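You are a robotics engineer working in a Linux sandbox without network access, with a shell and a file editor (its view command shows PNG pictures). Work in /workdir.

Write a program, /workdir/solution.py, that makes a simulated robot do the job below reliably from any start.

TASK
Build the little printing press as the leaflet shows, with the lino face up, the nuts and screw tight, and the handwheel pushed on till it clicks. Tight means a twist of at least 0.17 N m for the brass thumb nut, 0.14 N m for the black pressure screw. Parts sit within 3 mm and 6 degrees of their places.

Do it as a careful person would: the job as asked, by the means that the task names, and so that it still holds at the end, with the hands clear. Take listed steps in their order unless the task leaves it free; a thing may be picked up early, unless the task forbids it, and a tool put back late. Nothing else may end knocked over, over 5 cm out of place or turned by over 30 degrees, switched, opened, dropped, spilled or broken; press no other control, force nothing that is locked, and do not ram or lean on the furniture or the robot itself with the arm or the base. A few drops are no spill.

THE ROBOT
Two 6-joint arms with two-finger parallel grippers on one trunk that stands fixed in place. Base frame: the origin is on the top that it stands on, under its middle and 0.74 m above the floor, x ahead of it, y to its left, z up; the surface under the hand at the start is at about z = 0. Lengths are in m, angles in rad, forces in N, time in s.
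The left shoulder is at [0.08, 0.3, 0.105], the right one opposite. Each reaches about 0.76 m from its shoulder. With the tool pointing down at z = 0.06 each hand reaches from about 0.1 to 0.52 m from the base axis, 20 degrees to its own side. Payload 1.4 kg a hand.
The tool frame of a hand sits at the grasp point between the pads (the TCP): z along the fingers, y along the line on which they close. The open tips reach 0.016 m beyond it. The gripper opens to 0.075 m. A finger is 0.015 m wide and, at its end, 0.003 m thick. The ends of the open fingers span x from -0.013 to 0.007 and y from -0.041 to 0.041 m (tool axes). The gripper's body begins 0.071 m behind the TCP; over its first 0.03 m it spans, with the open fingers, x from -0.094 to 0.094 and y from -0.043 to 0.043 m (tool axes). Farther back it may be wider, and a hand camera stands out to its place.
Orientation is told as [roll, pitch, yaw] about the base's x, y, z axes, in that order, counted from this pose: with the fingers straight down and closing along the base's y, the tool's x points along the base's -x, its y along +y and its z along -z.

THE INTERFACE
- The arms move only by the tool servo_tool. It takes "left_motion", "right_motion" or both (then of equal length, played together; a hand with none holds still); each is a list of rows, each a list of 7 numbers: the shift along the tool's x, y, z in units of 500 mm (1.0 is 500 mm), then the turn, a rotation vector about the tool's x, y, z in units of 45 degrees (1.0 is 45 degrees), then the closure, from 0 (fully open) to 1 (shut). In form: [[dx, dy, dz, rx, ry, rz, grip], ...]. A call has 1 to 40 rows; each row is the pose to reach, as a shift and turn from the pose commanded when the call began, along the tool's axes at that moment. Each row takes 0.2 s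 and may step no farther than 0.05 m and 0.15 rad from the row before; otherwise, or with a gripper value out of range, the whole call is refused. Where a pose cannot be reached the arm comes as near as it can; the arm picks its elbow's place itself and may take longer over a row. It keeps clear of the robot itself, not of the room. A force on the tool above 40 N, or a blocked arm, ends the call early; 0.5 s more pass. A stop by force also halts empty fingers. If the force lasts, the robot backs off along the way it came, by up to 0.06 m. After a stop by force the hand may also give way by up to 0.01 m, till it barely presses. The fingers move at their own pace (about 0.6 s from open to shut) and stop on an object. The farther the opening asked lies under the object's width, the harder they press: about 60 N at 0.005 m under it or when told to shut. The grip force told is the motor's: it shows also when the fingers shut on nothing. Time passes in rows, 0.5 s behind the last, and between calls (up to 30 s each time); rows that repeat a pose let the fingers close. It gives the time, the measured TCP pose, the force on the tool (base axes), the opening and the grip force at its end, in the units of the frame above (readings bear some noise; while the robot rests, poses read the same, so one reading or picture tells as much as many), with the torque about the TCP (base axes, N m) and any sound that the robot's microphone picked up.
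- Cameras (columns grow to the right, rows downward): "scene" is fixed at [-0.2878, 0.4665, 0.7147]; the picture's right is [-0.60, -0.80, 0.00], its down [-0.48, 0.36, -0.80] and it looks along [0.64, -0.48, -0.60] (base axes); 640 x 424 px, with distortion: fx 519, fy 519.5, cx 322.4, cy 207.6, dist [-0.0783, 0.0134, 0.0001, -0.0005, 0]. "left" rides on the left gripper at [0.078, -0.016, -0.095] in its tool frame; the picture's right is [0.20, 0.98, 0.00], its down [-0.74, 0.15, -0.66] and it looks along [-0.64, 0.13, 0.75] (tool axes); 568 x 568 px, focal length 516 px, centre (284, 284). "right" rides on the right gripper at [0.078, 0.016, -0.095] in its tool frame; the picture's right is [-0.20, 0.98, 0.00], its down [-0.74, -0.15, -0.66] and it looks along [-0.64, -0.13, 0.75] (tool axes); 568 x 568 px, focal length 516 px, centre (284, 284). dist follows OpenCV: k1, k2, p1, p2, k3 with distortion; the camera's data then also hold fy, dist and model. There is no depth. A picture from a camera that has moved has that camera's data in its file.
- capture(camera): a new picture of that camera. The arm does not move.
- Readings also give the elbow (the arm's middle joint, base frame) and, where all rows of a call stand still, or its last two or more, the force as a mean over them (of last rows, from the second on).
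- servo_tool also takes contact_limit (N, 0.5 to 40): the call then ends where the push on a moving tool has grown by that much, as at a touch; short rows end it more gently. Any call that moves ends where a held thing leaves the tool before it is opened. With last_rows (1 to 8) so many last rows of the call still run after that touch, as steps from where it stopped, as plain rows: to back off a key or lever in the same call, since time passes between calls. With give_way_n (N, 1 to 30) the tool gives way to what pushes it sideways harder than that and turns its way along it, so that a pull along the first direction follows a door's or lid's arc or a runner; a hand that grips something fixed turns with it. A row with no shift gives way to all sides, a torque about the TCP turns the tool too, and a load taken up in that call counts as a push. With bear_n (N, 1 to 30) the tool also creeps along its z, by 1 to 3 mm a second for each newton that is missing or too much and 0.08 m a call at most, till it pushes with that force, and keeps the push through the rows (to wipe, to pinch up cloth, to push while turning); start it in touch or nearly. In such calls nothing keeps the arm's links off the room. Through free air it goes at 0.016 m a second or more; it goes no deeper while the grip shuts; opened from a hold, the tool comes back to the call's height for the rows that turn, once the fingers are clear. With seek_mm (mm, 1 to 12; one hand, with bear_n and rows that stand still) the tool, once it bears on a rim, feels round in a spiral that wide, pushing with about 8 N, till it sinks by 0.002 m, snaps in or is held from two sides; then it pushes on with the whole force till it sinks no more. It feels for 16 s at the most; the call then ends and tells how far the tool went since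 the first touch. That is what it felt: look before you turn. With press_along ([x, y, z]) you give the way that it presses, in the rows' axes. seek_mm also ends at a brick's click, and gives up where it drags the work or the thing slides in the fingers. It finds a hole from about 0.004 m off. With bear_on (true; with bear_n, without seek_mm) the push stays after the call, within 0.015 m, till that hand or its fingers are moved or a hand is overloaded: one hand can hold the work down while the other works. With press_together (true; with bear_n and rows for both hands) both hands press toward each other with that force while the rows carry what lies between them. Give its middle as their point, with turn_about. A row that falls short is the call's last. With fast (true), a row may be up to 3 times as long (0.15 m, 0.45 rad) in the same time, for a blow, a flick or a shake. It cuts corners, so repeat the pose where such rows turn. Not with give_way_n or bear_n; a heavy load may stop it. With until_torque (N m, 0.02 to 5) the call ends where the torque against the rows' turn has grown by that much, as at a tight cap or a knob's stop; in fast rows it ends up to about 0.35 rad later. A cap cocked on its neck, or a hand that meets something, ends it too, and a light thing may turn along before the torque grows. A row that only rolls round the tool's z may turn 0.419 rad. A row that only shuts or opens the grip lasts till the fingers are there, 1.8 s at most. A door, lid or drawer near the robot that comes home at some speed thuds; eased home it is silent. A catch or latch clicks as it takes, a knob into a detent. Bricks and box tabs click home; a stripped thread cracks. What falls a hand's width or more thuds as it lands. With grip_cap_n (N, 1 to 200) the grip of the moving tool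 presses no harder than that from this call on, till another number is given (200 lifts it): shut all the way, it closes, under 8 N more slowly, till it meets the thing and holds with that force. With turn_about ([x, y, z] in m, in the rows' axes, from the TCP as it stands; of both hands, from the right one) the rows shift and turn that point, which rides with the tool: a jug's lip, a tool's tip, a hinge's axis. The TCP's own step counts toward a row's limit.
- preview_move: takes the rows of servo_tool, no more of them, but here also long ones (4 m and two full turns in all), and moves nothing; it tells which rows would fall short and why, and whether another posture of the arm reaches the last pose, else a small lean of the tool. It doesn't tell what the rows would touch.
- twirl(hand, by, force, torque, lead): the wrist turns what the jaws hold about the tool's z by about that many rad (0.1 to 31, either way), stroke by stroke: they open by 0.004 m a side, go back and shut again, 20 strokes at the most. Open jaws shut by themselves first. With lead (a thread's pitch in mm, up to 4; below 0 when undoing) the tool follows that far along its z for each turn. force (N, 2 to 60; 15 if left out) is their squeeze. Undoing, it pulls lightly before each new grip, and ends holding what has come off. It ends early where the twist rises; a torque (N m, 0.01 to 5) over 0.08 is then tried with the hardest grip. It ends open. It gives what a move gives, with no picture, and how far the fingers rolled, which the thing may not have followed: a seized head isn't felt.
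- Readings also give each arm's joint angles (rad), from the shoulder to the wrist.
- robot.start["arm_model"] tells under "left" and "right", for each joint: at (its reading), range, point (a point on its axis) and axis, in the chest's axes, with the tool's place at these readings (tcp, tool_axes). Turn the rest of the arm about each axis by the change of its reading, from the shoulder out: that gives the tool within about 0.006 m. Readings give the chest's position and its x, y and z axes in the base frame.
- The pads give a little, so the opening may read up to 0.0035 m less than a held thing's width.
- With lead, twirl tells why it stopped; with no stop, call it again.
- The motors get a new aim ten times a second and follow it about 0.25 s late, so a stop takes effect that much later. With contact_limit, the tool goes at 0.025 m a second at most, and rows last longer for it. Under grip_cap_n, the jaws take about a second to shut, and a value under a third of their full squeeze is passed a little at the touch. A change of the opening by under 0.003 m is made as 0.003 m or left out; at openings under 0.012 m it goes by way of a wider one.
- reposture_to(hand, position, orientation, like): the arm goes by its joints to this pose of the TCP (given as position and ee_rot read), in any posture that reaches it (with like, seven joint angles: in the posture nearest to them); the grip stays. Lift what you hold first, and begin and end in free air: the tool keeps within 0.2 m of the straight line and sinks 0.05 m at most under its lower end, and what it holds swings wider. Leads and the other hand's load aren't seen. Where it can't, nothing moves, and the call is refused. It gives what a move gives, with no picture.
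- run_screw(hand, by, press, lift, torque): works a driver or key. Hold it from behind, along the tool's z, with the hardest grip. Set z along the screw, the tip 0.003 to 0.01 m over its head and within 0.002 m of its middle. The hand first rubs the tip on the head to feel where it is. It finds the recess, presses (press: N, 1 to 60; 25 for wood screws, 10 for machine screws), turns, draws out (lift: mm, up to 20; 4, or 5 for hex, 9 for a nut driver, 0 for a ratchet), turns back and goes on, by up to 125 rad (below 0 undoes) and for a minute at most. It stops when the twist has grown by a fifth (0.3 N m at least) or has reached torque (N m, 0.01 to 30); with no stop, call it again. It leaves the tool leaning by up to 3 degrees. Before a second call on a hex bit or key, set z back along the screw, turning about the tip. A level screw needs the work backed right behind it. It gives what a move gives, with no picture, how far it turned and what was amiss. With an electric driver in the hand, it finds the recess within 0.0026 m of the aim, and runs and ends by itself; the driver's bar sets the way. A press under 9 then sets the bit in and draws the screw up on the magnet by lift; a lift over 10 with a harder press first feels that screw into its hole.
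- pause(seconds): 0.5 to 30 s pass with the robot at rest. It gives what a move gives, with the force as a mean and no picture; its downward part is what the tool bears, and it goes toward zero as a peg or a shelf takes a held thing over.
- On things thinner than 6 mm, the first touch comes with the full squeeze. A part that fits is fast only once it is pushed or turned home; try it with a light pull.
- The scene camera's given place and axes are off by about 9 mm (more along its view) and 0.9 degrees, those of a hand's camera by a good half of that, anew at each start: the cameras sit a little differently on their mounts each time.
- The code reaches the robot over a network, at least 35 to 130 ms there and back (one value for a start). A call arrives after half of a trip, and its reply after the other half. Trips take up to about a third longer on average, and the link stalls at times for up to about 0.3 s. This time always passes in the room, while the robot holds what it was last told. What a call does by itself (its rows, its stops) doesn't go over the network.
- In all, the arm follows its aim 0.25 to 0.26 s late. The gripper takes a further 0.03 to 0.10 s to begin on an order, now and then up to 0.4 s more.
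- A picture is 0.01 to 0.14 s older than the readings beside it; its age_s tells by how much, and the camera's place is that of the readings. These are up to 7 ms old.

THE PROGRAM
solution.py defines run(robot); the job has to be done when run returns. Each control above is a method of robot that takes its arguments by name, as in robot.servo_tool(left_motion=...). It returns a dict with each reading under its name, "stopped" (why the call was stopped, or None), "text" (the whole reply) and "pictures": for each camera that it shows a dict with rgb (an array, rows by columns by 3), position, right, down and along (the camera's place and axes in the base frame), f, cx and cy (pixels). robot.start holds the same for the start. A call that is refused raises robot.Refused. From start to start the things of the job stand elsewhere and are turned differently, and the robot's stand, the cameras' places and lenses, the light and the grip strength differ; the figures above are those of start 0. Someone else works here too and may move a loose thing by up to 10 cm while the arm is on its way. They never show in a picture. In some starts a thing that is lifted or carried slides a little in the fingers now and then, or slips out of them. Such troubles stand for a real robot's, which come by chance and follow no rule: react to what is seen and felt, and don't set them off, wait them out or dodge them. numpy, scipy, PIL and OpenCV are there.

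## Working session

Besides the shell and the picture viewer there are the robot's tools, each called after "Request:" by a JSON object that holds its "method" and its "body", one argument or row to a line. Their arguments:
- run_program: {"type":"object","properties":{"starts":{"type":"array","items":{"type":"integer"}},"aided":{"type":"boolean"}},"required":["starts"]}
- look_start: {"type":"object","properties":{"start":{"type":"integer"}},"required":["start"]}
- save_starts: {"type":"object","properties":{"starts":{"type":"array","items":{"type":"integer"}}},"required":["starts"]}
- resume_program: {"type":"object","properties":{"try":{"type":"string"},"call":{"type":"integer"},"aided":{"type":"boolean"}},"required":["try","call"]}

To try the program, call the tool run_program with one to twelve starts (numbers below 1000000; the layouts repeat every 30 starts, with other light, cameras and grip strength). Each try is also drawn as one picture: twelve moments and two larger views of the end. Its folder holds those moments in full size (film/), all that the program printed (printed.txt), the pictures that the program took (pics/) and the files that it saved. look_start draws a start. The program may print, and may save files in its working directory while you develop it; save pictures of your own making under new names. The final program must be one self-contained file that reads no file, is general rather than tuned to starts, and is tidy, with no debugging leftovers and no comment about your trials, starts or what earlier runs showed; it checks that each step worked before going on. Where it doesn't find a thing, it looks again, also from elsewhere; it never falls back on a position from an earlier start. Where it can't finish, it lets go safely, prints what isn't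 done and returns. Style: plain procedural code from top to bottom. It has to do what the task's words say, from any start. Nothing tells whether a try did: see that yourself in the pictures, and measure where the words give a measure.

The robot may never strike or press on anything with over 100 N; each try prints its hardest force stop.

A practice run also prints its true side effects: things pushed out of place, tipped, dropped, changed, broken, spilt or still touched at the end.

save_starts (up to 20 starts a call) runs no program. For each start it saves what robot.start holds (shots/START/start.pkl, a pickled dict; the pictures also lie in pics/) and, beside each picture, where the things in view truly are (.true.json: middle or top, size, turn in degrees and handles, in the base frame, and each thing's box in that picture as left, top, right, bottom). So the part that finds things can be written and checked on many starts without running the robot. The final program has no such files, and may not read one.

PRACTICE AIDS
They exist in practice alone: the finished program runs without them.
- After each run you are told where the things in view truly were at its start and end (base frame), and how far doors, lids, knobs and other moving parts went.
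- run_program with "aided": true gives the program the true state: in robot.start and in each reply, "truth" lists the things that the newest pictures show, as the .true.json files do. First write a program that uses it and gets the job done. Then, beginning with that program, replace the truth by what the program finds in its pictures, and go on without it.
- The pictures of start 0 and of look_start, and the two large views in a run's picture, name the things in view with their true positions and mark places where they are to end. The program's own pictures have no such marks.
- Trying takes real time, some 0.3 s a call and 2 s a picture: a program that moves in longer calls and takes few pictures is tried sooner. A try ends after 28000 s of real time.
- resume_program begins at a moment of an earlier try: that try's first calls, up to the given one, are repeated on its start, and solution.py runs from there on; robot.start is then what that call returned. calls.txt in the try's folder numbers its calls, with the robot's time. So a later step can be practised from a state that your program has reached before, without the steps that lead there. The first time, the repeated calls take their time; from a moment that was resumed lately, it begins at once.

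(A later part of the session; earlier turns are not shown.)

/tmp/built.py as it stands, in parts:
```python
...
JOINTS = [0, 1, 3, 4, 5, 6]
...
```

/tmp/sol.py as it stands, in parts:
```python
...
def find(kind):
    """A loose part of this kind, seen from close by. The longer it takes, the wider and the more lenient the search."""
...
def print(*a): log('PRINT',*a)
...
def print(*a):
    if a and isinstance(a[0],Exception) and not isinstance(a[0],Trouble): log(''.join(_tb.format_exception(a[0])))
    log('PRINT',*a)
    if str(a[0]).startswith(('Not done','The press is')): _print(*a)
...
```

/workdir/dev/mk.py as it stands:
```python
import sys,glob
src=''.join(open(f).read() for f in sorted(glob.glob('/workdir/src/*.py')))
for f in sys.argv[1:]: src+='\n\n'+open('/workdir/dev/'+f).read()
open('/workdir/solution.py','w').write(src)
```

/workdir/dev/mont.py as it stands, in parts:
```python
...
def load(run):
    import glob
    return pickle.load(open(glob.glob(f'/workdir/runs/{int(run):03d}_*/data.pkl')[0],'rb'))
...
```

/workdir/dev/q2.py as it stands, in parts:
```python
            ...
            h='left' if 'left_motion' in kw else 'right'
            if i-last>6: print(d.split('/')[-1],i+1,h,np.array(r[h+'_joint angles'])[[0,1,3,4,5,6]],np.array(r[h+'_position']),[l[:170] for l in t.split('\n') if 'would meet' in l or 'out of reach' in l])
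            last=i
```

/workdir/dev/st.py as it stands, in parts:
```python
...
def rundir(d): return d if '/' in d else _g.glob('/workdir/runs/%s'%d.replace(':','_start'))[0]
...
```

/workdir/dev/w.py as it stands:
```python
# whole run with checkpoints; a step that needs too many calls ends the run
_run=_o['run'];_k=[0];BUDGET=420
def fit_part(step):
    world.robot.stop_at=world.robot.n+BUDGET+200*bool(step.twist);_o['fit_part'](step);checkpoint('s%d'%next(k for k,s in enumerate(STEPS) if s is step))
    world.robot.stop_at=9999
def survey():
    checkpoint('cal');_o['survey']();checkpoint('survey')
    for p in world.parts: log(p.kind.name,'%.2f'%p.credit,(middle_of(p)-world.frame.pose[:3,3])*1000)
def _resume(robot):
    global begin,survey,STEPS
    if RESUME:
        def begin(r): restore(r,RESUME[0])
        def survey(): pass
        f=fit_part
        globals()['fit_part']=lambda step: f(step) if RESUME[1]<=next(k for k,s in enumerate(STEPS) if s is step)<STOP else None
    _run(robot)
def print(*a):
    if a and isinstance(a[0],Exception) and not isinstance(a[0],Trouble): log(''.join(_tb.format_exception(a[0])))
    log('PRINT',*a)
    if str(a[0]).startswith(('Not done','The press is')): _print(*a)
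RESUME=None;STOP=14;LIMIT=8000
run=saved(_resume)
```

```bash
cat /tmp/w2/out.txt; grep -E "PRINT|Error|Traceback" /tmp/w2/log.txt | head -20; grep -n -A25 "checkpoint s9" /tmp/w2/log.txt | cut -c1-170; pkill -f fake.py; cd /workdir; python dev/mk.py spy.py w.py
```

```text
547 PRINT the fingers did not close well on the nut
561 PRINT the nut is not seen in its place
696 PRINT the fingers did not close well on the nut
709 PRINT the nut is not seen in its place
234:439 checkpoint s9 sim 0 real 141
235-442 examine nut 1.33 0.93/1.00/0.99 [  22.9 -312.5   -0.1    0.3   -0.1   -6.2]
236-442 plan nut right cost 0.7 w 22 [ -4.4   0.   18.9   0.  157.5  -0. ] 0
237-445 refit True 0.92/1.00/1.00 [  23.3 -312.6   -0.3   -0.    -0.3   -6.2]
238-446   glide [0.1 0.1 1.2]
239-447 refit True 0.93/1.00/1.00 [  23.2 -312.6   -0.3    0.    -0.2   -6.2]
240-448   press [-0.6 -0.1 -0.2] F [0. 0. 0.]
241-449 fingers 0 -> 21.9
242-451 held 0.85 [ -4.7   0.   18.7  -0.4 157.3  -0.1]
243-453   glide [ 0.8  1.1 -1.4]
244-458 measure True 0.83/0.75:0.88 0.78/0.33:0.87 [-17.6  42.  158.1  -0.2   0.1  45.3] grasp [-4.8  0.  18.8]
245-459   glide [ 0.4  0.4 -0.9]
246-461 measure True 0.83/0.75:0.82 0.71/0.33:0.87 [-18.1  41.2 148.4  -0.3   0.1  45.1] grasp [-4.5  0.  18.6]
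247-462   glide [ 0.1  0.1 -0.7]
248-463   press [-0.1 -0.5 -4.3] F [0. 0. 0.]
249-463 tap 1.8 [-0.  -0.1  0. ] [-0.1 -0.6  2.1]
250-464   press [-0.1 -0.1  0. ] F [0. 0. 0.]
251-464 sunk [-0.1 -0.4 -1. ]
252-468 seat nut True 0.77/1.00/1.00 [-18.4  41.  138.4  -0.   -0.    0. ] 
253-468 turning right lean 25 span 135
254-473 refit True 0.91/1.00/1.00 [-18.6  41.2 138.    0.5   0.    0. ]
255-474   glide [-0.4  0.2 -0.7]
256-476 stroke 0 False 2.36 h 6.1 [-0.2  0.2 -1. ] F [0. 0. 0.] T [0. 0. 0.] w 21.9 g 0
257-480 refit True 0.90/1.00/1.00 [-18.6  41.  138.2   0.3   0.    0. ]
258-481   glide [ 0.4 -0.1  0.6]
259-483 stroke 0 False 2.36 h 6.3 [-0.6  0.4 -1.2] F [0. 0. 0.] T [0. 0. 0.] w 21.9 g 0
```

Request:
{"method": "run_program", "body": {
  "starts": [34,35,36,45,46,47,48,49,51,52],
  "aided": true
}}

```text
start 34: the program ran to its end; ended at 3668 s after 1318 calls; force stops 0; side effects: none; picture: runs/030_start34/film.png
truly, at the start (base frame, m): bronze fork bearing middle [0.146, 0.19, 0.019], turned 100.0 degrees; black pressure block middle [0.448, 0.198, 0.014], turned -23.0 degrees; bronze fork bearing middle [0.121, 0.11, 0.018], turned 121.0 degrees; steel roller middle [0.21, -0.237, 0.026], turned 159.0 degrees; press bed middle [0.34, 0.27, 0.021], turned -90.0 degrees; lino block middle [0.212, 0.172, 0.013], turned 86.0 degrees; black rubber roller middle [0.3, -0.225, 0.026], turned 174.0 degrees; steel yoke middle [0.35, 0.135, 0.021], turned -90.0 degrees; green bridge plate middle [0.441, -0.192, 0.018], turned 95.0 degrees; brass thumb nut middle [0.419, -0.344, 0.013], turned -56.0 degrees; brass thumb nut middle [0.391, -0.398, 0.013], turned -177.0 degrees; black pressure screw middle [0.42, 0.135, 0.03],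 turned -90.0 degrees; red handwheel middle [0.276, -0.342, 0.034], turned -180.0 degrees; press frame middle [0.33, -0.03, 0.079], turned -90.0 degrees; blue postcard pack middle [0.612, -0.46, 0.011], turned -93.0 degrees; press parts board middle [0.31, -0.03, 0.015], turned -90.0 degrees
truly, at the end (base frame, m): black pressure block middle [0.33, 0.011, 0.106], turned 90.0 degrees; press bed middle [0.331, -0.03, 0.061], turned -90.0 degrees; lino block middle [0.331, -0.03, 0.068], turned -90.0 degrees; black rubber roller middle [0.33, -0.03, 0.088], turned 178.0 degrees; steel yoke middle [0.331, -0.03, 0.119], turned -90.0 degrees; green bridge plate middle [0.331, -0.03, 0.135], turned 90.0 degrees; brass thumb nut middle [0.349, -0.071, 0.145], turned -24.0 degrees; brass thumb nut middle [0.312, 0.011, 0.145], turned -160.0 degrees; black pressure screw middle [0.331, -0.03, 0.149], turned -19.0 degrees; folded red t-shirt middle [0.25, -0.565, 0.031], turned -89.0 degrees; folded red t-shirt middle [0.26, -0.561, 0.01], turned -91.0 degrees; blue relief ink can middle [0.512, 0.63, 0.027], turned -90.0 degrees; blue postcard pack middle [0.612, -0.46, 0.011], turned -93.0 degrees; press frame middle [0.33, -0.03, 0.079], turned -90.0 degrees; press parts board middle [0.31, -0.03, 0.015], turned -90.0 degrees
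The press is built.
real 4560 s cpu 599 s calls 1318

start 35: the program ran to its end; ended at 2745 s after 1077 calls; force stops 0; side effects: none; picture: runs/030_start35/film.png
truly, at the start (base frame, m): bronze fork bearing middle [0.142, 0.048, 0.018], turned 67.0 degrees; black pressure block middle [0.33, 0.065, 0.014], turned -90.0 degrees; bronze fork bearing middle [0.22, 0.014, 0.024], turned 16.0 degrees; black pressure block middle [0.359, -0.039, 0.014], turned 159.0 degrees; steel roller middle [0.26, -0.337, 0.026], turned 152.0 degrees; press bed middle [0.39, 0.17, 0.021], turned -90.0 degrees; black rubber roller middle [0.35, -0.325, 0.026], turned 174.0 degrees; steel yoke middle [0.4, 0.035, 0.021], turned -90.0 degrees; green bridge plate middle [0.42, -0.301, 0.021], turned 89.0 degrees; brass thumb nut middle [0.48, -0.506, 0.013], turned -174.0 degrees; brass thumb nut middle [0.405, -0.457, 0.013], turned -7.0 degrees; black pressure screw middle [0.498, 0.143, 0.021], turned -18.0 degrees; red handwheel middle [0.326, -0.442, 0.034], turned -180.0 degrees; press frame middle [0.38, -0.13, 0.079], turned -90.0 degrees; press parts board middle [0.36, -0.13, 0.015], turned -90.0 degrees; press leaflet middle [0.625, -0.112, 0.133], turned -90.0 degrees
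truly, at the end (base frame, m): black pressure block middle [0.38, -0.089, 0.106], turned -90.0 degrees; bronze fork bearing middle [0.381, -0.089, 0.046], turned -90.0 degrees; steel roller middle [0.381, -0.141, 0.042], turned 2.0 degrees; press bed middle [0.38, -0.13, 0.061], turned -90.0 degrees; lino block middle [0.38, -0.129, 0.068], turned 90.0 degrees; black rubber roller middle [0.38, -0.13, 0.088], turned 178.0 degrees; green bridge plate middle [0.381, -0.131, 0.135], turned 90.0 degrees; brass thumb nut middle [0.362, -0.089, 0.145], turned -169.0 degrees; brass thumb nut middle [0.399, -0.171, 0.145], turned 23.0 degrees; black pressure screw middle [0.381, -0.131, 0.149], turned 106.0 degrees; red handwheel middle [0.381, -0.202, 0.042], turned 0.0 degrees; folded red t-shirt middle [0.3, -0.665, 0.031], turned -89.0 degrees; folded red t-shirt middle [0.31, -0.661, 0.01], turned -91.0 degrees; press frame middle [0.38, -0.13, 0.079], turned -90.0 degrees; press parts board middle [0.36, -0.13, 0.015], turned -90.0 degrees; blue relief ink can middle [0.562, 0.53, 0.027], turned -90.0 degrees
The press is built.
real 3504 s cpu 249 s calls 1077

start 36: the program ran to its end; ended at 1342 s after 581 calls; force stops 0; side effects: none; picture: runs/030_start36/film.png
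truly, at the start (base frame, m): bronze fork bearing middle [0.258, 0.113, 0.024], turned -132.0 degrees; black pressure block middle [0.456, 0.225, 0.014], turned -87.0 degrees; bronze fork bearing middle [0.144, 0.274, 0.02], turned 115.0 degrees; black pressure block middle [0.269, 0.033, 0.014], turned -22.0 degrees; steel roller middle [0.21, -0.287, 0.026], turned 155.0 degrees; press bed middle [0.34, 0.22, 0.021], turned -90.0 degrees; lino block middle [0.163, 0.201, 0.013], turned 144.0 degrees; black rubber roller middle [0.3, -0.275, 0.026], turned 175.0 degrees; steel yoke middle [0.35, 0.085, 0.021], turned -90.0 degrees; green bridge plate middle [0.388, -0.289, 0.023], turned -49.0 degrees; brass thumb nut middle [0.333, -0.383, 0.013], turned 23.0 degrees; brass thumb nut middle [0.406, -0.419, 0.013], turned -167.0 degrees; black pressure screw middle [0.42, 0.153, 0.021], turned 151.0 degrees; press frame middle [0.33, -0.08, 0.079], turned -90.0 degrees; press parts board middle [0.31, -0.08, 0.015], turned -90.0 degrees; blue relief ink can middle [0.512, 0.58, 0.027], turned -90.0 degrees
truly, at the end (base frame, m): bronze fork bearing middle [0.33, -0.039, 0.046], turned -90.0 degrees; black pressure block middle [0.456, 0.225, 0.014], turned -87.0 degrees; bronze fork bearing middle [0.33, -0.121, 0.046], turned 90.0 degrees; black pressure block middle [0.269, 0.033, 0.014], turned -22.0 degrees; steel roller middle [0.33, -0.091, 0.042], turned 0.0 degrees; press bed middle [0.33, -0.08, 0.061], turned -90.0 degrees; lino block middle [0.311, -0.08, 0.072], turned -90.0 degrees; black rubber roller middle [0.3, -0.275, 0.026], turned 175.0 degrees; steel yoke middle [0.35, 0.085, 0.021], turned -90.0 degrees; green bridge plate middle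 [0.388, -0.289, 0.023], turned -49.0 degrees; brass thumb nut middle [0.333, -0.383, 0.013], turned 23.0 degrees; brass thumb nut middle [0.406, -0.419, 0.013], turned -167.0 degrees; black pressure screw middle [0.42, 0.153, 0.021], turned 148.0 degrees; red handwheel middle [0.276, -0.392, 0.034], turned -180.0 degrees; press frame middle [0.33, -0.08, 0.079], turned -90.0 degrees; press parts board middle [0.31, -0.08, 0.015], turned -90.0 degrees
Not done: fit the lino, fit the rubber roller, fit the block, fit the block, fit the yoke, fit the bridge, fit the nut, fit the nut, fit the screw, fit the handwheel
real 1808 s cpu 447 s calls 581

start 45: the program ran to its end; ended at 4328 s after 1625 calls; force stops 0; side effects: handwheel is still touched; picture: runs/030_start45/film.png
truly, at the start (base frame, m): bronze fork bearing middle [0.194, 0.2, 0.018], turned 79.0 degrees; bronze fork bearing middle [0.16, 0.125, 0.018], turned 151.0 degrees; black pressure block middle [0.508, -0.093, 0.014], turned -70.0 degrees; steel roller middle [0.26, -0.337, 0.026], turned 157.0 degrees; press bed middle [0.39, 0.17, 0.021], turned -90.0 degrees; lino block middle [0.259, 0.256, 0.012], turned -49.0 degrees; black rubber roller middle [0.35, -0.325, 0.026], turned 175.0 degrees; steel yoke middle [0.4, 0.035, 0.021], turned -90.0 degrees; green bridge plate middle [0.517, -0.37, 0.016], turned -179.0 degrees; brass thumb nut middle [0.455, -0.503, 0.013], turned -135.0 degrees; brass thumb nut middle [0.405, -0.446, 0.013], turned -104.0 degrees; black pressure screw middle [0.495, 0.086, 0.021], turned -102.0 degrees; red handwheel middle [0.326, -0.442, 0.034], turned -180.0 degrees; press frame middle [0.38, -0.13, 0.079], turned -90.0 degrees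; press parts board middle [0.36, -0.13, 0.015], turned -90.0 degrees; blue relief ink can middle [0.562, 0.53, 0.027], turned -90.0 degrees
truly, at the end (base frame, m): bronze fork bearing middle [0.381, -0.165, 0.046], turned 90.0 degrees; black pressure block middle [0.381, -0.165, 0.106], turned -90.0 degrees; press bed middle [0.383, -0.124, 0.061], turned -90.0 degrees; lino block middle [0.383, -0.124, 0.068], turned -90.0 degrees; black rubber roller middle [0.381, -0.124, 0.088], turned -2.0 degrees; steel yoke middle [0.381, -0.124, 0.119], turned -90.0 degrees; green bridge plate middle [0.381, -0.125, 0.135], turned -90.0 degrees; brass thumb nut middle [0.363, -0.083, 0.145], turned -18.0 degrees; brass thumb nut middle [0.399, -0.165, 0.145], turned -15.0 degrees; black pressure screw middle [0.381, -0.125, 0.149], turned 137.0 degrees; red handwheel middle [0.249, -0.03, 0.066], turned -74.0 degrees; press parts board middle [0.36, -0.127, 0.015], turned -90.0 degrees; press frame middle [0.381, -0.124, 0.079], turned -90.0 degrees; blue relief ink can middle [0.562, 0.53, 0.027], turned -90.0 degrees; press leaflet middle [0.635, -0.08, 0.133], turned -90.0 degrees; red relief ink can middle [0.672, 0.47, 0.027], turned -90.0 degrees
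"solution.py", line 938, in follow
    return send(arm, spaced(arm, arm.aim, aims[0], 0.045, 0.14) + list(aims[1:]), **options)
  File "solution.py", line 899, in send
    take(world.robot.servo_tool(**{arm.name + "_motion": rows}, **options))
         ~~~~~~~~~~~~~~~~~~~~~~^^^^^^^^^^^^^^^^^^^^^^^^^^^^^^^^^^^^^^^^^^^
  File "solution.py", line 2332, in call
    assert _tm.time()-_T0<LIMIT and s.n<s.stop_at,'time is up'
           ^^^^^^^^^^^^^^^^^^^^^^^^^^^^^^^^^^^^^^
AssertionError: time is up

real 6036 s cpu 557 s calls 1624

start 46: the program ran to its end; ended at 2642 s after 1054 calls; force stops 0; side effects: none; picture: runs/030_start46/film.png
truly, at the start (base frame, m): bronze fork bearing middle [0.253, 0.0, 0.024], turned 114.0 degrees; black pressure block middle [0.348, 0.143, 0.014], turned 96.0 degrees; bronze fork bearing middle [0.239, 0.309, 0.024], turned 68.0 degrees; black pressure block middle [0.33, 0.095, 0.014], turned -90.0 degrees; steel roller middle [0.26, -0.237, 0.026], turned 157.0 degrees; press bed middle [0.39, 0.27, 0.021], turned -90.0 degrees; lino block middle [0.153, 0.149, 0.007], turned 20.0 degrees; black rubber roller middle [0.35, -0.225, 0.026], turned 178.0 degrees; steel yoke middle [0.4, 0.135, 0.021], turned -90.0 degrees; green bridge plate middle [0.526, -0.243, 0.012], turned 13.0 degrees; brass thumb nut middle [0.524, -0.352, 0.007], turned 130.0 degrees; brass thumb nut middle [0.479, -0.365, 0.013], turned 171.0 degrees; black pressure screw middle [0.503, 0.164, 0.021], turned 70.0 degrees; red handwheel middle [0.326, -0.342, 0.034], turned -180.0 degrees; press frame middle [0.38, -0.03, 0.079], turned -90.0 degrees; press parts board middle [0.36, -0.03, 0.015], turned -90.0 degrees
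truly, at the end (base frame, m): bronze fork bearing middle [0.381, 0.011, 0.046], turned 90.0 degrees; black pressure block middle [0.38, 0.011, 0.106], turned 90.0 degrees; steel roller middle [0.38, -0.041, 0.042], turned 0.0 degrees; press bed middle [0.381, -0.03, 0.061], turned -90.0 degrees; lino block middle [0.381, -0.03, 0.068], turned -90.0 degrees; black rubber roller middle [0.38, -0.03, 0.088], turned -179.0 degrees; steel yoke middle [0.381, -0.03, 0.119], turned -90.0 degrees; green bridge plate middle [0.38, -0.031, 0.135], turned 90.0 degrees; brass thumb nut middle [0.399, -0.071, 0.145], turned 149.0 degrees; brass thumb nut middle [0.362, 0.011, 0.145], turned 160.0 degrees; black pressure screw middle [0.38, -0.031, 0.149], turned 122.0 degrees; red handwheel middle [0.38, -0.102, 0.042], turned 180.0 degrees; folded red t-shirt middle [0.3, -0.565, 0.031], turned -89.0 degrees; folded red t-shirt middle [0.31, -0.561, 0.01], turned -91.0 degrees; blue relief ink can middle [0.562, 0.63, 0.027], turned -90.0 degrees; press frame middle [0.38, -0.03, 0.079], turned -90.0 degrees
The press is built.
real 3350 s cpu 230 s calls 1054

start 47: the program ran to its end; ended at 2600 s after 1017 calls; force stops 1, the hardest at 40 N; side effects: none; picture: runs/030_start47/film.png
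truly, at the start (base frame, m): bronze fork bearing middle [0.223, 0.11, 0.024], turned -79.0 degrees; black pressure block middle [0.469, 0.242, 0.014], turned -81.0 degrees; bronze fork bearing middle [0.135, 0.198, 0.018], turned 34.0 degrees; black pressure block middle [0.472, -0.074, 0.014], turned 81.0 degrees; steel roller middle [0.26, -0.187, 0.026], turned 149.0 degrees; press bed middle [0.39, 0.32, 0.021], turned -90.0 degrees; lino block middle [0.248, 0.025, 0.013], turned 122.0 degrees; black rubber roller middle [0.35, -0.175, 0.026], turned 173.0 degrees; steel yoke middle [0.4, 0.185, 0.021], turned -90.0 degrees; green bridge plate middle [0.43, -0.125, 0.019], turned -1.0 degrees; brass thumb nut middle [0.516, -0.337, 0.01], turned -60.0 degrees; brass thumb nut middle [0.401, -0.316, 0.013], turned 81.0 degrees; black pressure screw middle [0.315, 0.196, 0.021], turned -140.0 degrees; red handwheel middle [0.326, -0.292, 0.034], turned -180.0 degrees; folded red t-shirt middle [0.3, -0.515, 0.031], turned -89.0 degrees; folded red t-shirt middle [0.31, -0.511, 0.01], turned -91.0 degrees
truly, at the end (base frame, m): bronze fork bearing middle [0.378, -0.013, 0.046], turned -92.0 degrees; black pressure block middle [0.378, -0.013, 0.106], turned -92.0 degrees; black pressure block middle [0.381, 0.069, 0.106], turned 88.0 degrees; steel roller middle [0.379, 0.016, 0.042], turned -3.0 degrees; press bed middle [0.382, 0.028, 0.061], turned -92.0 degrees; lino block middle [0.381, 0.028, 0.068], turned 88.0 degrees; black rubber roller middle [0.38, 0.028, 0.088], turned 179.0 degrees; steel yoke middle [0.38, 0.028, 0.119], turned -92.0 degrees; green bridge plate middle [0.38, 0.028, 0.135], turned 88.0 degrees; brass thumb nut middle [0.397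, -0.013, 0.145], turned -12.0 degrees; brass thumb nut middle [0.363, 0.07, 0.145], turned 136.0 degrees; black pressure screw middle [0.38, 0.028, 0.149], turned 134.0 degrees; red handwheel middle [0.376, -0.045, 0.042], turned -3.0 degrees; folded red t-shirt middle [0.3, -0.515, 0.031], turned -89.0 degrees; folded red t-shirt middle [0.31, -0.511, 0.01], turned -91.0 degrees; press frame middle [0.38, 0.028, 0.079], turned -92.0 degrees
The press is built.
real 3476 s cpu 232 s calls 1017

start 48: the program ran to its end; ended at 3557 s after 1320 calls; force stops 1, the hardest at 40 N; side effects: none; picture: runs/030_start48/film.png
truly, at the start (base frame, m): bronze fork bearing middle [0.165, 0.249, 0.018], turned 42.0 degrees; black pressure block middle [0.506, 0.277, 0.014], turned 13.0 degrees; bronze fork bearing middle [0.196, 0.118, 0.018], turned 161.0 degrees; black pressure block middle [0.345, 0.102, 0.014], turned -74.0 degrees; steel roller middle [0.26, -0.187, 0.026], turned 156.0 degrees; press bed middle [0.39, 0.32, 0.021], turned -90.0 degrees; lino block middle [0.272, 0.212, 0.013], turned 23.0 degrees; black rubber roller middle [0.35, -0.175, 0.026], turned 173.0 degrees; steel yoke middle [0.4, 0.185, 0.021], turned -90.0 degrees; green bridge plate middle [0.421, -0.147, 0.021], turned -90.0 degrees; brass thumb nut middle [0.432, -0.292, 0.013], turned -90.0 degrees; brass thumb nut middle [0.485, -0.342, 0.013], turned 39.0 degrees; black pressure screw middle [0.47, 0.185, 0.03], turned -90.0 degrees; red handwheel middle [0.326, -0.292, 0.034], turned -180.0 degrees; folded red t-shirt middle [0.3, -0.515, 0.031], turned -89.0 degrees; folded red t-shirt middle [0.31, -0.511, 0.01], turned -91.0 degrees
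truly, at the end (base frame, m): bronze fork bearing middle [0.379, -0.014, 0.046], turned -92.0 degrees; black pressure block middle [0.381, 0.068, 0.106], turned -92.0 degrees; steel roller middle [0.38, 0.014, 0.042], turned -2.0 degrees; press bed middle [0.381, 0.027, 0.061], turned -91.0 degrees; lino block middle [0.381, 0.027, 0.068], turned 89.0 degrees; steel yoke middle [0.38, 0.026, 0.119], turned -92.0 degrees; green bridge plate middle [0.381, 0.026, 0.135], turned -92.0 degrees; brass thumb nut middle [0.397, -0.015, 0.145], turned -62.0 degrees; brass thumb nut middle [0.363, 0.068, 0.145], turned 61.0 degrees; black pressure screw middle [0.381, 0.026, 0.149], turned 41.0 degrees; red handwheel middle [0.377, -0.047, 0.042], turned -2.0 degrees; folded red t-shirt middle [0.3, -0.515, 0.031], turned -89.0 degrees; folded red t-shirt middle [0.31, -0.511, 0.01], turned -91.0 degrees; press frame middle [0.38, 0.027, 0.079], turned -92.0 degrees
The press is built.
real 4801 s cpu 440 s calls 1320

start 49: the program ran to its end; ended at 2985 s after 1165 calls; force stops 0; side effects: none; picture: runs/030_start49/film.png
truly, at the start (base frame, m): bronze fork bearing middle [0.183, 0.055, 0.009], turned 163.0 degrees; black pressure block middle [0.333, 0.15, 0.014], turned 101.0 degrees; bronze fork bearing middle [0.231, 0.133, 0.024], turned -84.0 degrees; black pressure block middle [0.417, -0.147, 0.014], turned 45.0 degrees; steel roller middle [0.26, -0.237, 0.026], turned 152.0 degrees; press bed middle [0.39, 0.27, 0.021], turned -90.0 degrees; lino block middle [0.138, 0.231, 0.007], turned -176.0 degrees; black rubber roller middle [0.35, -0.225, 0.026], turned 171.0 degrees; steel yoke middle [0.4, 0.135, 0.021], turned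 -90.0 degrees; green bridge plate middle [0.536, -0.311, 0.011], turned -44.0 degrees; brass thumb nut middle [0.434, -0.409, 0.013], turned 21.0 degrees; brass thumb nut middle [0.389, -0.339, 0.013], turned 142.0 degrees; black pressure screw middle [0.506, 0.169, 0.015], turned 162.0 degrees; red handwheel middle [0.326, -0.342, 0.034], turned -180.0 degrees; press frame middle [0.38, -0.03, 0.079], turned -90.0 degrees; press parts board middle [0.36, -0.03, 0.015], turned -90.0 degrees
truly, at the end (base frame, m): black pressure block middle [0.38, 0.01, 0.106], turned 90.0 degrees; bronze fork bearing middle [0.38, 0.011, 0.046], turned -90.0 degrees; steel roller middle [0.38, -0.042, 0.042], turned 176.0 degrees; press bed middle [0.38, -0.031, 0.061], turned -90.0 degrees; lino block middle [0.38, -0.031, 0.068], turned 90.0 degrees; black rubber roller middle [0.38, -0.03, 0.088], turned 0.0 degrees; steel yoke middle [0.381, -0.03, 0.119], turned -90.0 degrees; green bridge plate middle [0.381, -0.031, 0.135], turned 90.0 degrees; brass thumb nut middle [0.362, 0.011, 0.145], turned 78.0 degrees; brass thumb nut middle [0.399, -0.071, 0.145], turned 147.0 degrees; black pressure screw middle [0.381, -0.031, 0.149], turned 163.0 degrees; red handwheel middle [0.38, -0.103, 0.042], turned 180.0 degrees; folded red t-shirt middle [0.3, -0.565, 0.031], turned -89.0 degrees; folded red t-shirt middle [0.31, -0.561, 0.01], turned -91.0 degrees; blue relief ink can middle [0.562, 0.63, 0.027], turned -90.0 degrees; press frame middle [0.38, -0.03, 0.079], turned -90.0 degrees
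The press is built.
real 3767 s cpu 249 s calls 1165

start 51: the program ran to its end; ended at 2717 s after 1186 calls; force stops 0; side effects: none; picture: runs/030_start51/film.png
truly, at the start (base frame, m): bronze fork bearing middle [0.179, -0.11, 0.014], turned 102.0 degrees; black pressure block middle [0.33, 0.115, 0.014], turned -90.0 degrees; bronze fork bearing middle [0.155, 0.253, 0.018], turned -56.0 degrees; black pressure block middle [0.497, -0.009, 0.014], turned -23.0 degrees; steel roller middle [0.26, -0.287, 0.026], turned 157.0 degrees; press bed middle [0.39, 0.22, 0.021], turned -90.0 degrees; lino block middle [0.13, 0.113, 0.007], turned 13.0 degrees; black rubber roller middle [0.35, -0.275, 0.026], turned 172.0 degrees; steel yoke middle [0.4, 0.085, 0.021], turned -90.0 degrees; green bridge plate middle [0.467, -0.282, 0.023], turned -69.0 degrees; brass thumb nut middle [0.483, -0.448, 0.013], turned -61.0 degrees; brass thumb nut middle [0.387, -0.384, 0.013], turned -142.0 degrees; black pressure screw middle [0.496, 0.105, 0.021], turned -66.0 degrees; red handwheel middle [0.326, -0.392, 0.034], turned -180.0 degrees; press frame middle [0.38, -0.08, 0.079], turned -90.0 degrees; press parts board middle [0.36, -0.08, 0.015], turned -90.0 degrees
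truly, at the end (base frame, m): bronze fork bearing middle [0.38, -0.121, 0.046], turned -90.0 degrees; black pressure block middle [0.38, -0.121, 0.106], turned -91.0 degrees; bronze fork bearing middle [0.38, -0.039, 0.046], turned -90.0 degrees; black pressure block middle [0.38, -0.039, 0.106], turned -90.0 degrees; press bed middle [0.381, -0.08, 0.061], turned -90.0 degrees; lino block middle [0.38, -0.08, 0.068], turned -90.0 degrees; black rubber roller middle [0.38, -0.08, 0.088], turned 178.0 degrees; steel yoke middle [0.38, -0.081, 0.119], turned -90.0 degrees; green bridge plate middle [0.38, -0.08, 0.135], turned 90.0 degrees; brass thumb nut middle [0.362, -0.039, 0.145], turned -54.0 degrees; brass thumb nut middle [0.398, -0.121, 0.145], turned -117.0 degrees; black pressure screw middle [0.38, -0.08, 0.149], turned -165.0 degrees; red handwheel middle [0.38, -0.152, 0.042], turned 180.0 degrees; folded red t-shirt middle [0.3, -0.615, 0.031], turned -89.0 degrees; folded red t-shirt middle [0.31, -0.611, 0.01], turned -91.0 degrees; press frame middle [0.38, -0.08, 0.079], turned -90.0 degrees
The press is built.
real 3449 s cpu 221 s calls 1186

start 52: the program ran to its end; ended at 2620 s after 1018 calls; force stops 0; side effects: none; picture: runs/030_start52/film.png
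truly, at the start (base frame, m): bronze fork bearing middle [0.056, 0.151, 0.018], turned -89.0 degrees; black pressure block middle [0.285, 0.16, 0.014], turned -149.0 degrees; bronze fork bearing middle [0.23, 0.087, 0.024], turned -23.0 degrees; steel roller middle [0.21, -0.287, 0.026], turned 157.0 degrees; press bed middle [0.34, 0.22, 0.021], turned -90.0 degrees; lino block middle [0.147, -0.006, 0.011], turned 140.0 degrees; black rubber roller middle [0.3, -0.275, 0.026], turned 173.0 degrees; steel yoke middle [0.35, 0.085, 0.021], turned -90.0 degrees; green bridge plate middle [0.441, -0.348, 0.013], turned 12.0 degrees; brass thumb nut middle [0.468, -0.452, 0.008], turned 26.0 degrees; brass thumb nut middle [0.353, -0.392, 0.013], turned 18.0 degrees; black pressure screw middle [0.449, 0.116, 0.021], turned 57.0 degrees; red handwheel middle [0.276, -0.392, 0.034], turned -180.0 degrees; press frame middle [0.33, -0.08, 0.079], turned -90.0 degrees; press parts board middle [0.31, -0.08, 0.015], turned -90.0 degrees; blue relief ink can middle [0.512, 0.58, 0.027], turned -90.0 degrees
truly, at the end (base frame, m): bronze fork bearing middle [0.33, -0.039, 0.046], turned -90.0 degrees; black pressure block middle [0.33, -0.121, 0.106], turned 89.0 degrees; bronze fork bearing middle [0.33, -0.121, 0.046], turned -91.0 degrees; black pressure block middle [0.33, -0.039, 0.106], turned -90.0 degrees; steel roller middle [0.33, -0.092, 0.042], turned 48.0 degrees; press bed middle [0.331, -0.08, 0.061], turned -90.0 degrees; lino block middle [0.331, -0.08, 0.068], turned -90.0 degrees; black rubber roller middle [0.33, -0.081, 0.088], turned 179.0 degrees; green bridge plate middle [0.33, -0.08, 0.135], turned 89.0 degrees; brass thumb nut middle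 [0.312, -0.039, 0.145], turned 106.0 degrees; brass thumb nut middle [0.349, -0.121, 0.145], turned 31.0 degrees; black pressure screw middle [0.33, -0.08, 0.149], turned 119.0 degrees; red handwheel middle [0.329, -0.153, 0.042], turned 179.0 degrees; folded red t-shirt middle [0.25, -0.615, 0.031], turned -89.0 degrees; folded red t-shirt middle [0.26, -0.611, 0.01], turned -91.0 degrees; blue relief ink can middle [0.512, 0.58, 0.027], turned -90.0 degrees
The press is built.
real 3390 s cpu 216 s calls 1018
```

```bash
cd /workdir/dev; ./sm 030 | cut -c1-220
```

```text
== start34
cal:34 survey:74 s0:129 s1:169 s2:201 s3:234 s4:279 s5:320 s6:352 s7:384 s8:417 
   424 right arm finds no free way s9:457 s10:635 s11:805 
   883 screw is not seen between fingers 
   897 screw is not seen in its place 
   961 no screw was found +1014 s12:1263 s13:1313 
   1318 The press is built. 
== start35
cal:35 survey:73 s0:109 s1:154 s2:183 s3:219 s4:290 s5:323 s6:360 s7:392 
   406 yoke slipped out of fingers 
   419 fingers do not get round yoke +431 s8:464 s9:495 s10:660 s11:835 s12:1023 s13:1072 
   1077 The press is built. 
== start36
cal:34 
   87 left arm finds no free way survey:106 s0:141 +145 s1:219 s2:252 s3:280 
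   301 right arm finds no free way +313 +322 +328 +334 +340 +346 +355 +361 +367 +373 +379 +385 +391 +397 +406 +412 +417 +422 +427 +433 +439 +443 +449 +452 +458 +462 +467 +473 +476 +480 +486 +489 +492 +495 +499 +504 +507 
   573 lino could not be fitted 
   581 right arm finds no free way 
   581 Not done: fit lino, fit rubber roller, fit block, fit  
== start45
cal:34 survey:92 
   191 bearing does not go in s0:274 s1:315 s2:347 s3:383 s4:445 s5:481 s6:514 
   552 left arm finds no free way s7:632 s8:667 s9:697 s10:869 s11:1030 s12:1204 
   1254 stopped in row 6 (right hand): arm was blocked; commanded pose 
   1256 stopped in row 13 (right hand): arm was blocked; commanded pos 
   1302 handwheel does not go in 
   1371 fingertips do not get at bridge 
   1400 fingers do not get round handwheel 
   1414 a move was refused: row 22 steps farther than a row can; nothing moved 
   1434 fingers do not get round handwheel +1446 
   1542 handwheel cannot be lined up 
   1563 fingers do not get round handwheel 
   1621 handwheel cannot be lined up k,s:world.robot.stop_at=world.robot.n+BUDGET+200*bool(step.twist);_o['fit_part'](step);checkpoint('s%d'%next(k 
   AssertionError: is up 
== start46
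cal:34 survey:64 s0:99 s1:154 s2:188 s3:222 s4:289 s5:323 s6:354 s7:388 s8:417 s9:447 s10:624 s11:799 s12:1004 s13:1049 
   1054 The press is built. 
== start47
cal:33 survey:69 s0:105 s1:139 s2:175 s3:209 s4:281 s5:313 s6:345 s7:376 s8:405 s9:434 s10:608 s11:783 s12:949 
   995 stopped in row 5 (right hand): force on tool passed its limit  s13:1005 
   1017 The press is built. 
== start48
cal:35 survey:77 s0:120 s1:156 s2:195 s3:228 
   238 lino is not where it was seen s4:289 
   301 fingers do not get round rubber roller s5:336 
   433 block does not go in s6:472 s7:503 s8:536 s9:582 s10:753 s11:932 
   970 screw is not seen between fingers 
   985 screw is not seen in its place s12:1243 
   1300 stopped in row 5 (right hand): force on tool passed its limit  s13:1309 
   1320 The press is built. 
== start49
cal:33 survey:61 
   86 bearing is not where it was seen s0:120 s1:182 s2:215 s3:248 
   262 lino slipped out of fingers s4:323 s5:364 s6:397 s7:446 s8:478 s9:509 s10:719 s11:896 s12:1100 s13:1160 
   1165 The press is built. 
== start51
cal:34 survey:66 s0:116 s1:154 s2:184 s3:217 s4:273 s5:315 s6:351 s7:384 s8:416 s9:447 s10:623 s11:797 
   823 right arm finds no free way +829 +835 +841 +850 +856 +862 +868 +877 +883 +889 +895 +904 +910 +916 +922 +928 +936 +942 +948 +954 +960 s12:1128 s13:1181 
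   1186 The press is built. 
== start52
cal:34 survey:72 s0:110 s1:148 s2:184 s3:218 s4:273 s5:309 s6:343 s7:380 s8:412 s9:442 s10:610 s11:789 s12:965 s13:1013 
   1018 The press is built. 
```

View /workdir/runs/030_start34/film.png

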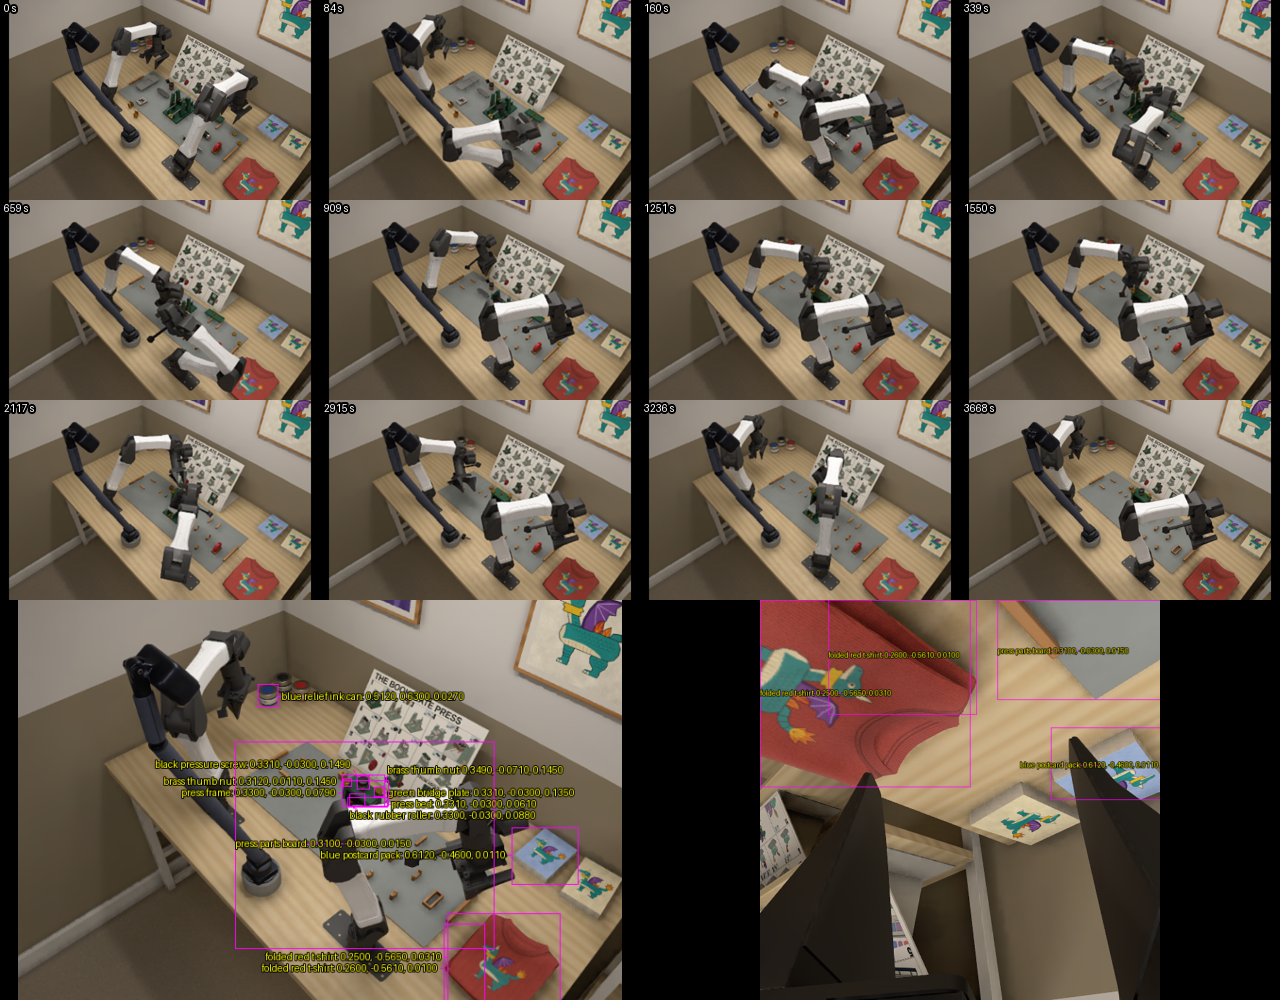

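```bash
cd /workdir/dev; W=170 ./lg 030:36 280 330 ; echo; W=170 ./lg 030:51 797 835; W=170 ./lg 030:51 950 975
```

```text
280 seat bed True 0.95/0.80/0.84 [-0.7 0.1 50.4 1 0.1 -0] 
280 checkpoint s3 sim 804 real 1094
283 examine lino 1.33 0.84/1.00/0.95 [-169.8 281.6 2.4 -0.3 0 53.5]
283 plan lino left cost 2.1 w 44 [20.6 -0 20.3 -0 -150 -0] 0
286 refit True 1.00/1.00/0.93 [-171.2 281.4 1.8 2.1 -0.2 53.6]
287 glide [0.6 0.4 -0.4]
288 refit True 0.96/1.00/0.93 [-171 281.1 1.6 1.2 0.2 53.5]
289 press [0.6 -0.4 0.2] F [-0.3 -0.1 0.6]
290 fingers 0 -> 43.2
292 held 0.97 [20.1 -0 21.5 0.3 -152 0.4]
295 glide [-2.3 -3.5 -1.2]
301 PRINT the right arm finds no free way
302 measure False 0.89/0.79:0.79 [-23.3 -3.1 131.2 -9.7 1.6 -179.3] grasp [19.9 0.1 21.6]
303 glide [-0.7 -1 -4.4]
305 register failed 0.63 0.56/0.46/0.06
305 measure False 0.98/0.79:0.77 [-22.9 -0.7 130.2 -11.5 1.5 -179.6] grasp [19.8 0.1 21.5]
306 glide [-0.3 -0.3 -0.8]
313 PRINT the right arm finds no free way
314 measure False 0.94/0.79:0.76 [-22.5 0.2 134.6 9.8 -1.8 179.2] grasp [19.6 0.1 21.9]
315 glide [0.1 0 1.1]
322 PRINT the right arm finds no free way
328 PRINT the right arm finds no free way

797 seat nut True 0.90/1.00/0.91 [18.8 -41.6 131.9 0.2 0.1 0] 
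797 checkpoint s11 sim 1956 real 2453
800 examine screw 1.35 0.92/1.00/0.86 [123 163 12 -50.3 -78.6 -56.5]
800 plan screw left cost 2.2 w 30 [6.5 -0 50.3 -0 -127.5 -0] 0
803 refit True 0.94/1.00/0.96 [123.1 162.6 13.7 -51.3 -78.7 -57.1]
804 glide [0.7 -1.5 2.4]
805 refit True 0.90/1.00/0.99 [123.8 164.4 14 -51.3 -79.7 -56.3]
806 press [-0.9 -0.4 -1.8] F [-2.9 -0.1 -0.5]
807 fingers 0 -> 28.6
809 held 0.94 [4.5 0.1 50.6 0.5 -128.7 0]
811 glide [0.2 0.5 -4]
815 measure False 0.80/0.73:0.84 0.00/0.00:0.84 [-4.8 -4.2 146.3 -9.5 -0.2 -164.3] grasp [6.4 -0.2 51]
816 glide [1.4 -1.3 -3.4]
823 PRINT the right arm finds no free way
829 PRINT the right arm finds no free way
835 PRINT the right arm finds no free way
954 PRINT the right arm finds no free way
960 PRINT the right arm finds no free way
965 measure False 0.92/0.75:0.77 0.57/0.25:0.80 [0.2 0.4 139.4 3.1 -0 -164.8] grasp [6.1 -0.2 51.1]
966 glide [1.1 -0.8 0.8]
970 measure False 0.92/0.74:0.81 0.45/0.41:0.85 [2.2 -0.3 135.9 1.1 0.4 -164.7] grasp [7.2 0.1 54.6]
971 glide [-0.1 -0.2 0.3]
975 measure False 0.90/0.74:0.80 0.00/0.00:0.82 [-0.3 -0.2 140.1 1.2 0.5 -164.8] grasp [7.2 0.1 54.7]
```

```bash
cd /workdir/dev; cat cl.py; python cl.py 030:36 296 316 | cut -c1-260; python cl.py 030:51 818 830 | cut -c1-260
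```

```text
# python cl.py RUN:START lo hi   raw calls
import sys,pickle,glob,numpy as np
np.set_printoptions(precision=1,suppress=True,linewidth=200)
L=pickle.load(open(glob.glob('/workdir/runs/%s/calls.pkl'%sys.argv[1].replace(':','_start'))[0],'rb'));off=int(sys.argv[5]) if len(sys.argv)>5 else 0
for i in range(int(sys.argv[2]),int(sys.argv[3])+1):
    name,kw,r=L[i-1-off]
    if name=='capture': continue
    h='left' if 'left_motion' in kw else 'right';rows=kw.get(h+'_motion',[])
    print(i,h[0],len(rows),'t%.0f'%r['time'],np.array(r[h+'_position'])*1000,'w %.1f g %.0f'%(r[h+'_gripper_width']*1000,r[h+'_grasp_force']),'F',np.array(r[h+'_wrist_force']),r['stopped'] or '',*([r['text'][:int(sys.argv[4])]] if len(sys.argv)>4 and int(sys.argv[4]) else []))
296 r 3 t850 [ 242.4 -413.8  204.8] w 74.7 g 0 F [ 0.5  0.2 -0.3] 
297 r 17 t855 [ 117.  -195.9  284.1] w 74.7 g 0 F [0.6 1.  1.7] 
298 r 4 t856 [ 135.2 -237.7  300.2] w 74.7 g 0 F [-1.   0.9 -1.4] 
299 r 24 t860 [ 134.4 -262.1  289. ] w 74.7 g 0 F [-0.6 -1.5  1.8] 
300 r 11 t860 [ 133.6 -262.3  288.2] w 74.7 g 0 F [-0.2 -3.3  1.7] 
301 r 11 t864 [ 133.4 -262.1  285.1] w 74.7 g 0 F [-0.1 -0.8  1.1] 
303 l 16 t869 [296.  -79.1 163.2] w 43.2 g 56 F [ 0.   3.7 -2.6] 
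304 r 3 t870 [ 134.1 -261.6  284.9] w 74.7 g 0 F [-0.4 -1.4  0.9] 
306 l 16 t875 [296.5 -77.7 166.9] w 43.2 g 56 F [-1.1  4.4 -1.9] 
307 r 3 t876 [ 134.2 -261.6  284.7] w 74.7 g 0 F [ 0.3 -1.2  1.2] 
308 r 24 t880 [ 134.9 -261.   283.6] w 74.7 g 0 F [ 0.8 -1.  -0.2] 
309 r 11 t880 [ 134.9 -260.1  283.1] w 74.7 g 0 F [0.3 1.2 2.1] 
310 r 24 t882 [ 134.8 -259.7  282.6] w 74.7 g 0 F [-1.1  0.8  1.8] 
311 r 11 t883 [ 134.2 -260.4  281. ] w 74.7 g 0 F [ 0.4 -0.9  1.9] 
312 r 24 t885 [ 133.2 -260.6  279.6] w 74.7 g 0 F [ 0.  -1.1  3.4] 
313 r 11 t886 [ 134.9 -258.4  279.3] w 74.7 g 0 F [-0.7  1.1  1.9] 
315 l 16 t890 [297.7 -77.4 169.2] w 43.2 g 56 F [-0.5 -1.3  0.8] 
316 r 3 t892 [ 135.7 -257.8  279.6] w 74.7 g 0 F [-0.4  0.7  0.1] 
818 r 20 t2009 [ 146.8 -197.6  243.8] w 75.0 g 0 F [-1.1 -0.6 -1.8] 
819 r 24 t2011 [  67.9 -229.4  191.8] w 75.0 g 0 F [-0.6 -0.3 -2.6] 
820 r 19 t2011 [  68.2 -229.9  191.7] w 75.0 g 0 F [-0.5  0.6 -1.5] 
821 r 8 t2012 [  68.  -229.9  191.7] w 75.0 g 0 F [ 0.1  0.8 -0.3] 
822 r 24 t2013 [  67.7 -229.6  191.6] w 75.0 g 0 F [-1.7  0.5 -1.1] 
823 r 8 t2014 [  67.8 -229.8  191.5] w 75.0 g 0 F [-0.1 -0.7 -0.1] 
824 r 23 t2015 [  66.9 -229.4  191.3] w 75.0 g 0 F [-0.5 -0.6  0.6] 
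825 r 8 t2016 [  67.1 -229.3  190.5] w 75.0 g 0 F [-0.5 -0.7  0.4] 
826 r 23 t2016 [  67.1 -228.8  190.3] w 75.0 g 0 F [-0.8 -0.4 -0.7] 
827 r 8 t2017 [  67.1 -228.6  189.4] w 75.0 g 0 F [ 0.3 -0.3  0.9] 
828 r 23 t2018 [  66.8 -228.7  188.3] w 75.0 g 0 F [-1.9 -0.3 -1. ] 
829 r 8 t2019 [  67.1 -228.8  188.1] w 75.0 g 0 F [-0.4 -0.6  0.2] 
830 r 24 t2020 [  66.9 -228.5  187.5] w 75.0 g 0 F [-0.7 -1.9 -1.3] 
```

```bash
cd /workdir/dev; cat > y2.py <<'EOF'
from st import *
L=pickle.load(open(rundir(sys.argv[1])+'/calls.pkl','rb'))
np.set_printoptions(precision=2,suppress=True,linewidth=200)
import re
for i in range(int(sys.argv[2]),int(sys.argv[3])+1):
    name,kw,r=L[i-1]
    if name=='capture': continue
    h='left' if 'left_motion' in kw else 'right'
    t=r['text'];t=t[:t.find('time:')] if 'time:' in t else t
    print(i,h[0],len(kw[h+'_motion']),np.array(r[h+'_joint angles'])[JOINTS],t[:330].replace('\n',' '))
EOF
python y2.py 030:36 297 313; python y2.py 030:51 812 825
```

```text
297 r 17 [ 0.65 -0.99  1.84  1.4   1.47  0.81] 
298 r 4 [ 0.6  -0.97  1.72  1.46  1.65  0.53] 
299 r 24 [ 0.45 -0.95  1.7   1.54  1.66  0.39] 
300 r 11 [ 0.4  -0.94  1.7   1.55  1.63  0.37] 
301 r 11 [ 0.38 -0.94  1.71  1.55  1.61  0.35] 
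303 l 16 [ 1.23  0.54  1.09  1.44  1.91 -1.95] 
304 r 3 [ 0.35 -0.94  1.71  1.54  1.59  0.33] 
306 l 16 [ 1.23  0.53  1.08  1.45  1.92 -1.96] 
307 r 3 [ 0.35 -0.94  1.71  1.54  1.59  0.33] 
308 r 24 [ 0.35 -0.94  1.72  1.54  1.59  0.33] 
309 r 11 [ 0.37 -0.94  1.72  1.54  1.6   0.34] 
310 r 24 [ 0.38 -0.95  1.72  1.54  1.6   0.35] 
311 r 11 [ 0.35 -0.95  1.73  1.54  1.59  0.34] 
312 r 24 [ 0.31 -0.95  1.73  1.54  1.56  0.31] 
313 r 11 [ 0.41 -0.95  1.74  1.53  1.62  0.38] 
812 r 3 [-0.56 -0.29  1.75  1.38  1.57  0.  ] 
813 r 13 [ 0.04 -1.15  2.18  1.14  0.94  0.39] 
816 l 18 [ 1.21  0.68  1.02  1.28  2.56 -1.71] 
817 r 3 [ 0.04 -1.15  2.18  1.13  0.94  0.39] 
818 r 20 [ 0.16 -1.23  2.17  1.14  1.09  0.27] 
819 r 24 [ 0.94 -1.17  2.11  1.52  1.51  0.63] 
820 r 19 [ 0.98 -1.17  2.11  1.52  1.54  0.66] 
821 r 8 [ 0.98 -1.17  2.11  1.52  1.54  0.66] 
822 r 24 [ 0.99 -1.16  2.11  1.52  1.54  0.66] 
823 r 8 [ 1.01 -1.16  2.11  1.52  1.55  0.68] 
824 r 23 [ 1.03 -1.16  2.12  1.52  1.56  0.69] 
825 r 8 [ 1.02 -1.16  2.12  1.52  1.55  0.69] 
```

```bash
cd /workdir/dev; python - <<'EOF'
import pickle,glob
for run,ns in (('030_start36',(297,298,299,300,301,308,309)),('030_start51',(818,819,820,821,822))):
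    L=pickle.load(open('/workdir/runs/%s/calls.pkl'%run,'rb'))
    for n in ns:
        t=L[n-1][2]['text'];print(n,[l for l in t.split('\n') if not l.startswith(('left_','right_','time','chest'))])
EOF
```

```text
297 ["right hand out of reach, approached as far as the arm can: row 16 (row 16: the arm can't take that pose from this posture; short by 0.017 m and 0.07 rad)", "right joints allow a turn about the tool's z of: [0.0, 0.0]"]
298 ["right joints allow a turn about the tool's z of: [0.175, 0.0]"]
299 ['right hand out of reach, approached as far as the arm can: row 2 (row 2: joint 4 at its end (1 is at the shoulder); short by 0.019 m and 0.122 rad)', "right joints allow a turn about the tool's z of: [0.0, 0.0]"]
300 ['right hand out of reach, approached as far as the arm can: row 1 (row 1: joint 4 at its end (1 is at the shoulder); short by 0.028 m and 0.122 rad)', "right joints allow a turn about the tool's z of: [0.0, 0.0]"]
301 ['right hand out of reach, approached as far as the arm can: row 1 (row 1: joint 4 at its end (1 is at the shoulder); short by 0.028 m and 0.122 rad)', "right joints allow a turn about the tool's z of: [0.0, 0.0]"]
308 ['right hand out of reach, approached as far as the arm can: row 1 (row 1: joint 4 at its end (1 is at the shoulder); short by 0.027 m and 0.122 rad)', "right joints allow a turn about the tool's z of: [0.0, 0.0]"]
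309 ['right hand out of reach, approached as far as the arm can: row 1 (row 1: joint 4 at its end (1 is at the shoulder); short by 0.027 m and 0.122 rad)', "right joints allow a turn about the tool's z of: [0.0, 0.0]"]
818 ["right hand out of reach, approached as far as the arm can: row 3 (row 3: the arm can't take that pose from this posture; short by 0.003 m and 0.035 rad)", "right joints allow a turn about the tool's z of: [0.0, 0.0]"]
819 ['right hand out of reach, approached as far as the arm can: row 7 (row 7: joint 4 at its end (1 is at the shoulder); short by 0.005 m and 0.017 rad)', "right joints allow a turn about the tool's z of: [0.0, 0.0]"]
820 ['right hand out of reach, approached as far as the arm can: row 1 (row 1: joint 4 at its end (1 is at the shoulder); short by 0.018 m and 0.07 rad)', "right joints allow a turn about the tool's z of: [0.0, 0.0]"]
821 ['right hand out of reach, approached as far as the arm can: row 1 (row 1: joint 4 at its end (1 is at the shoulder); short by 0.027 m and 0.122 rad)', "right joints allow a turn about the tool's z of: [0.0, 0.0]"]
822 ['right hand out of reach, approached as far as the arm can: row 1 (row 1: joint 4 at its end (1 is at the shoulder); short by 0.017 m and 0.105 rad)', "right joints allow a turn about the tool's z of: [0.0, 0.0]"]
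```

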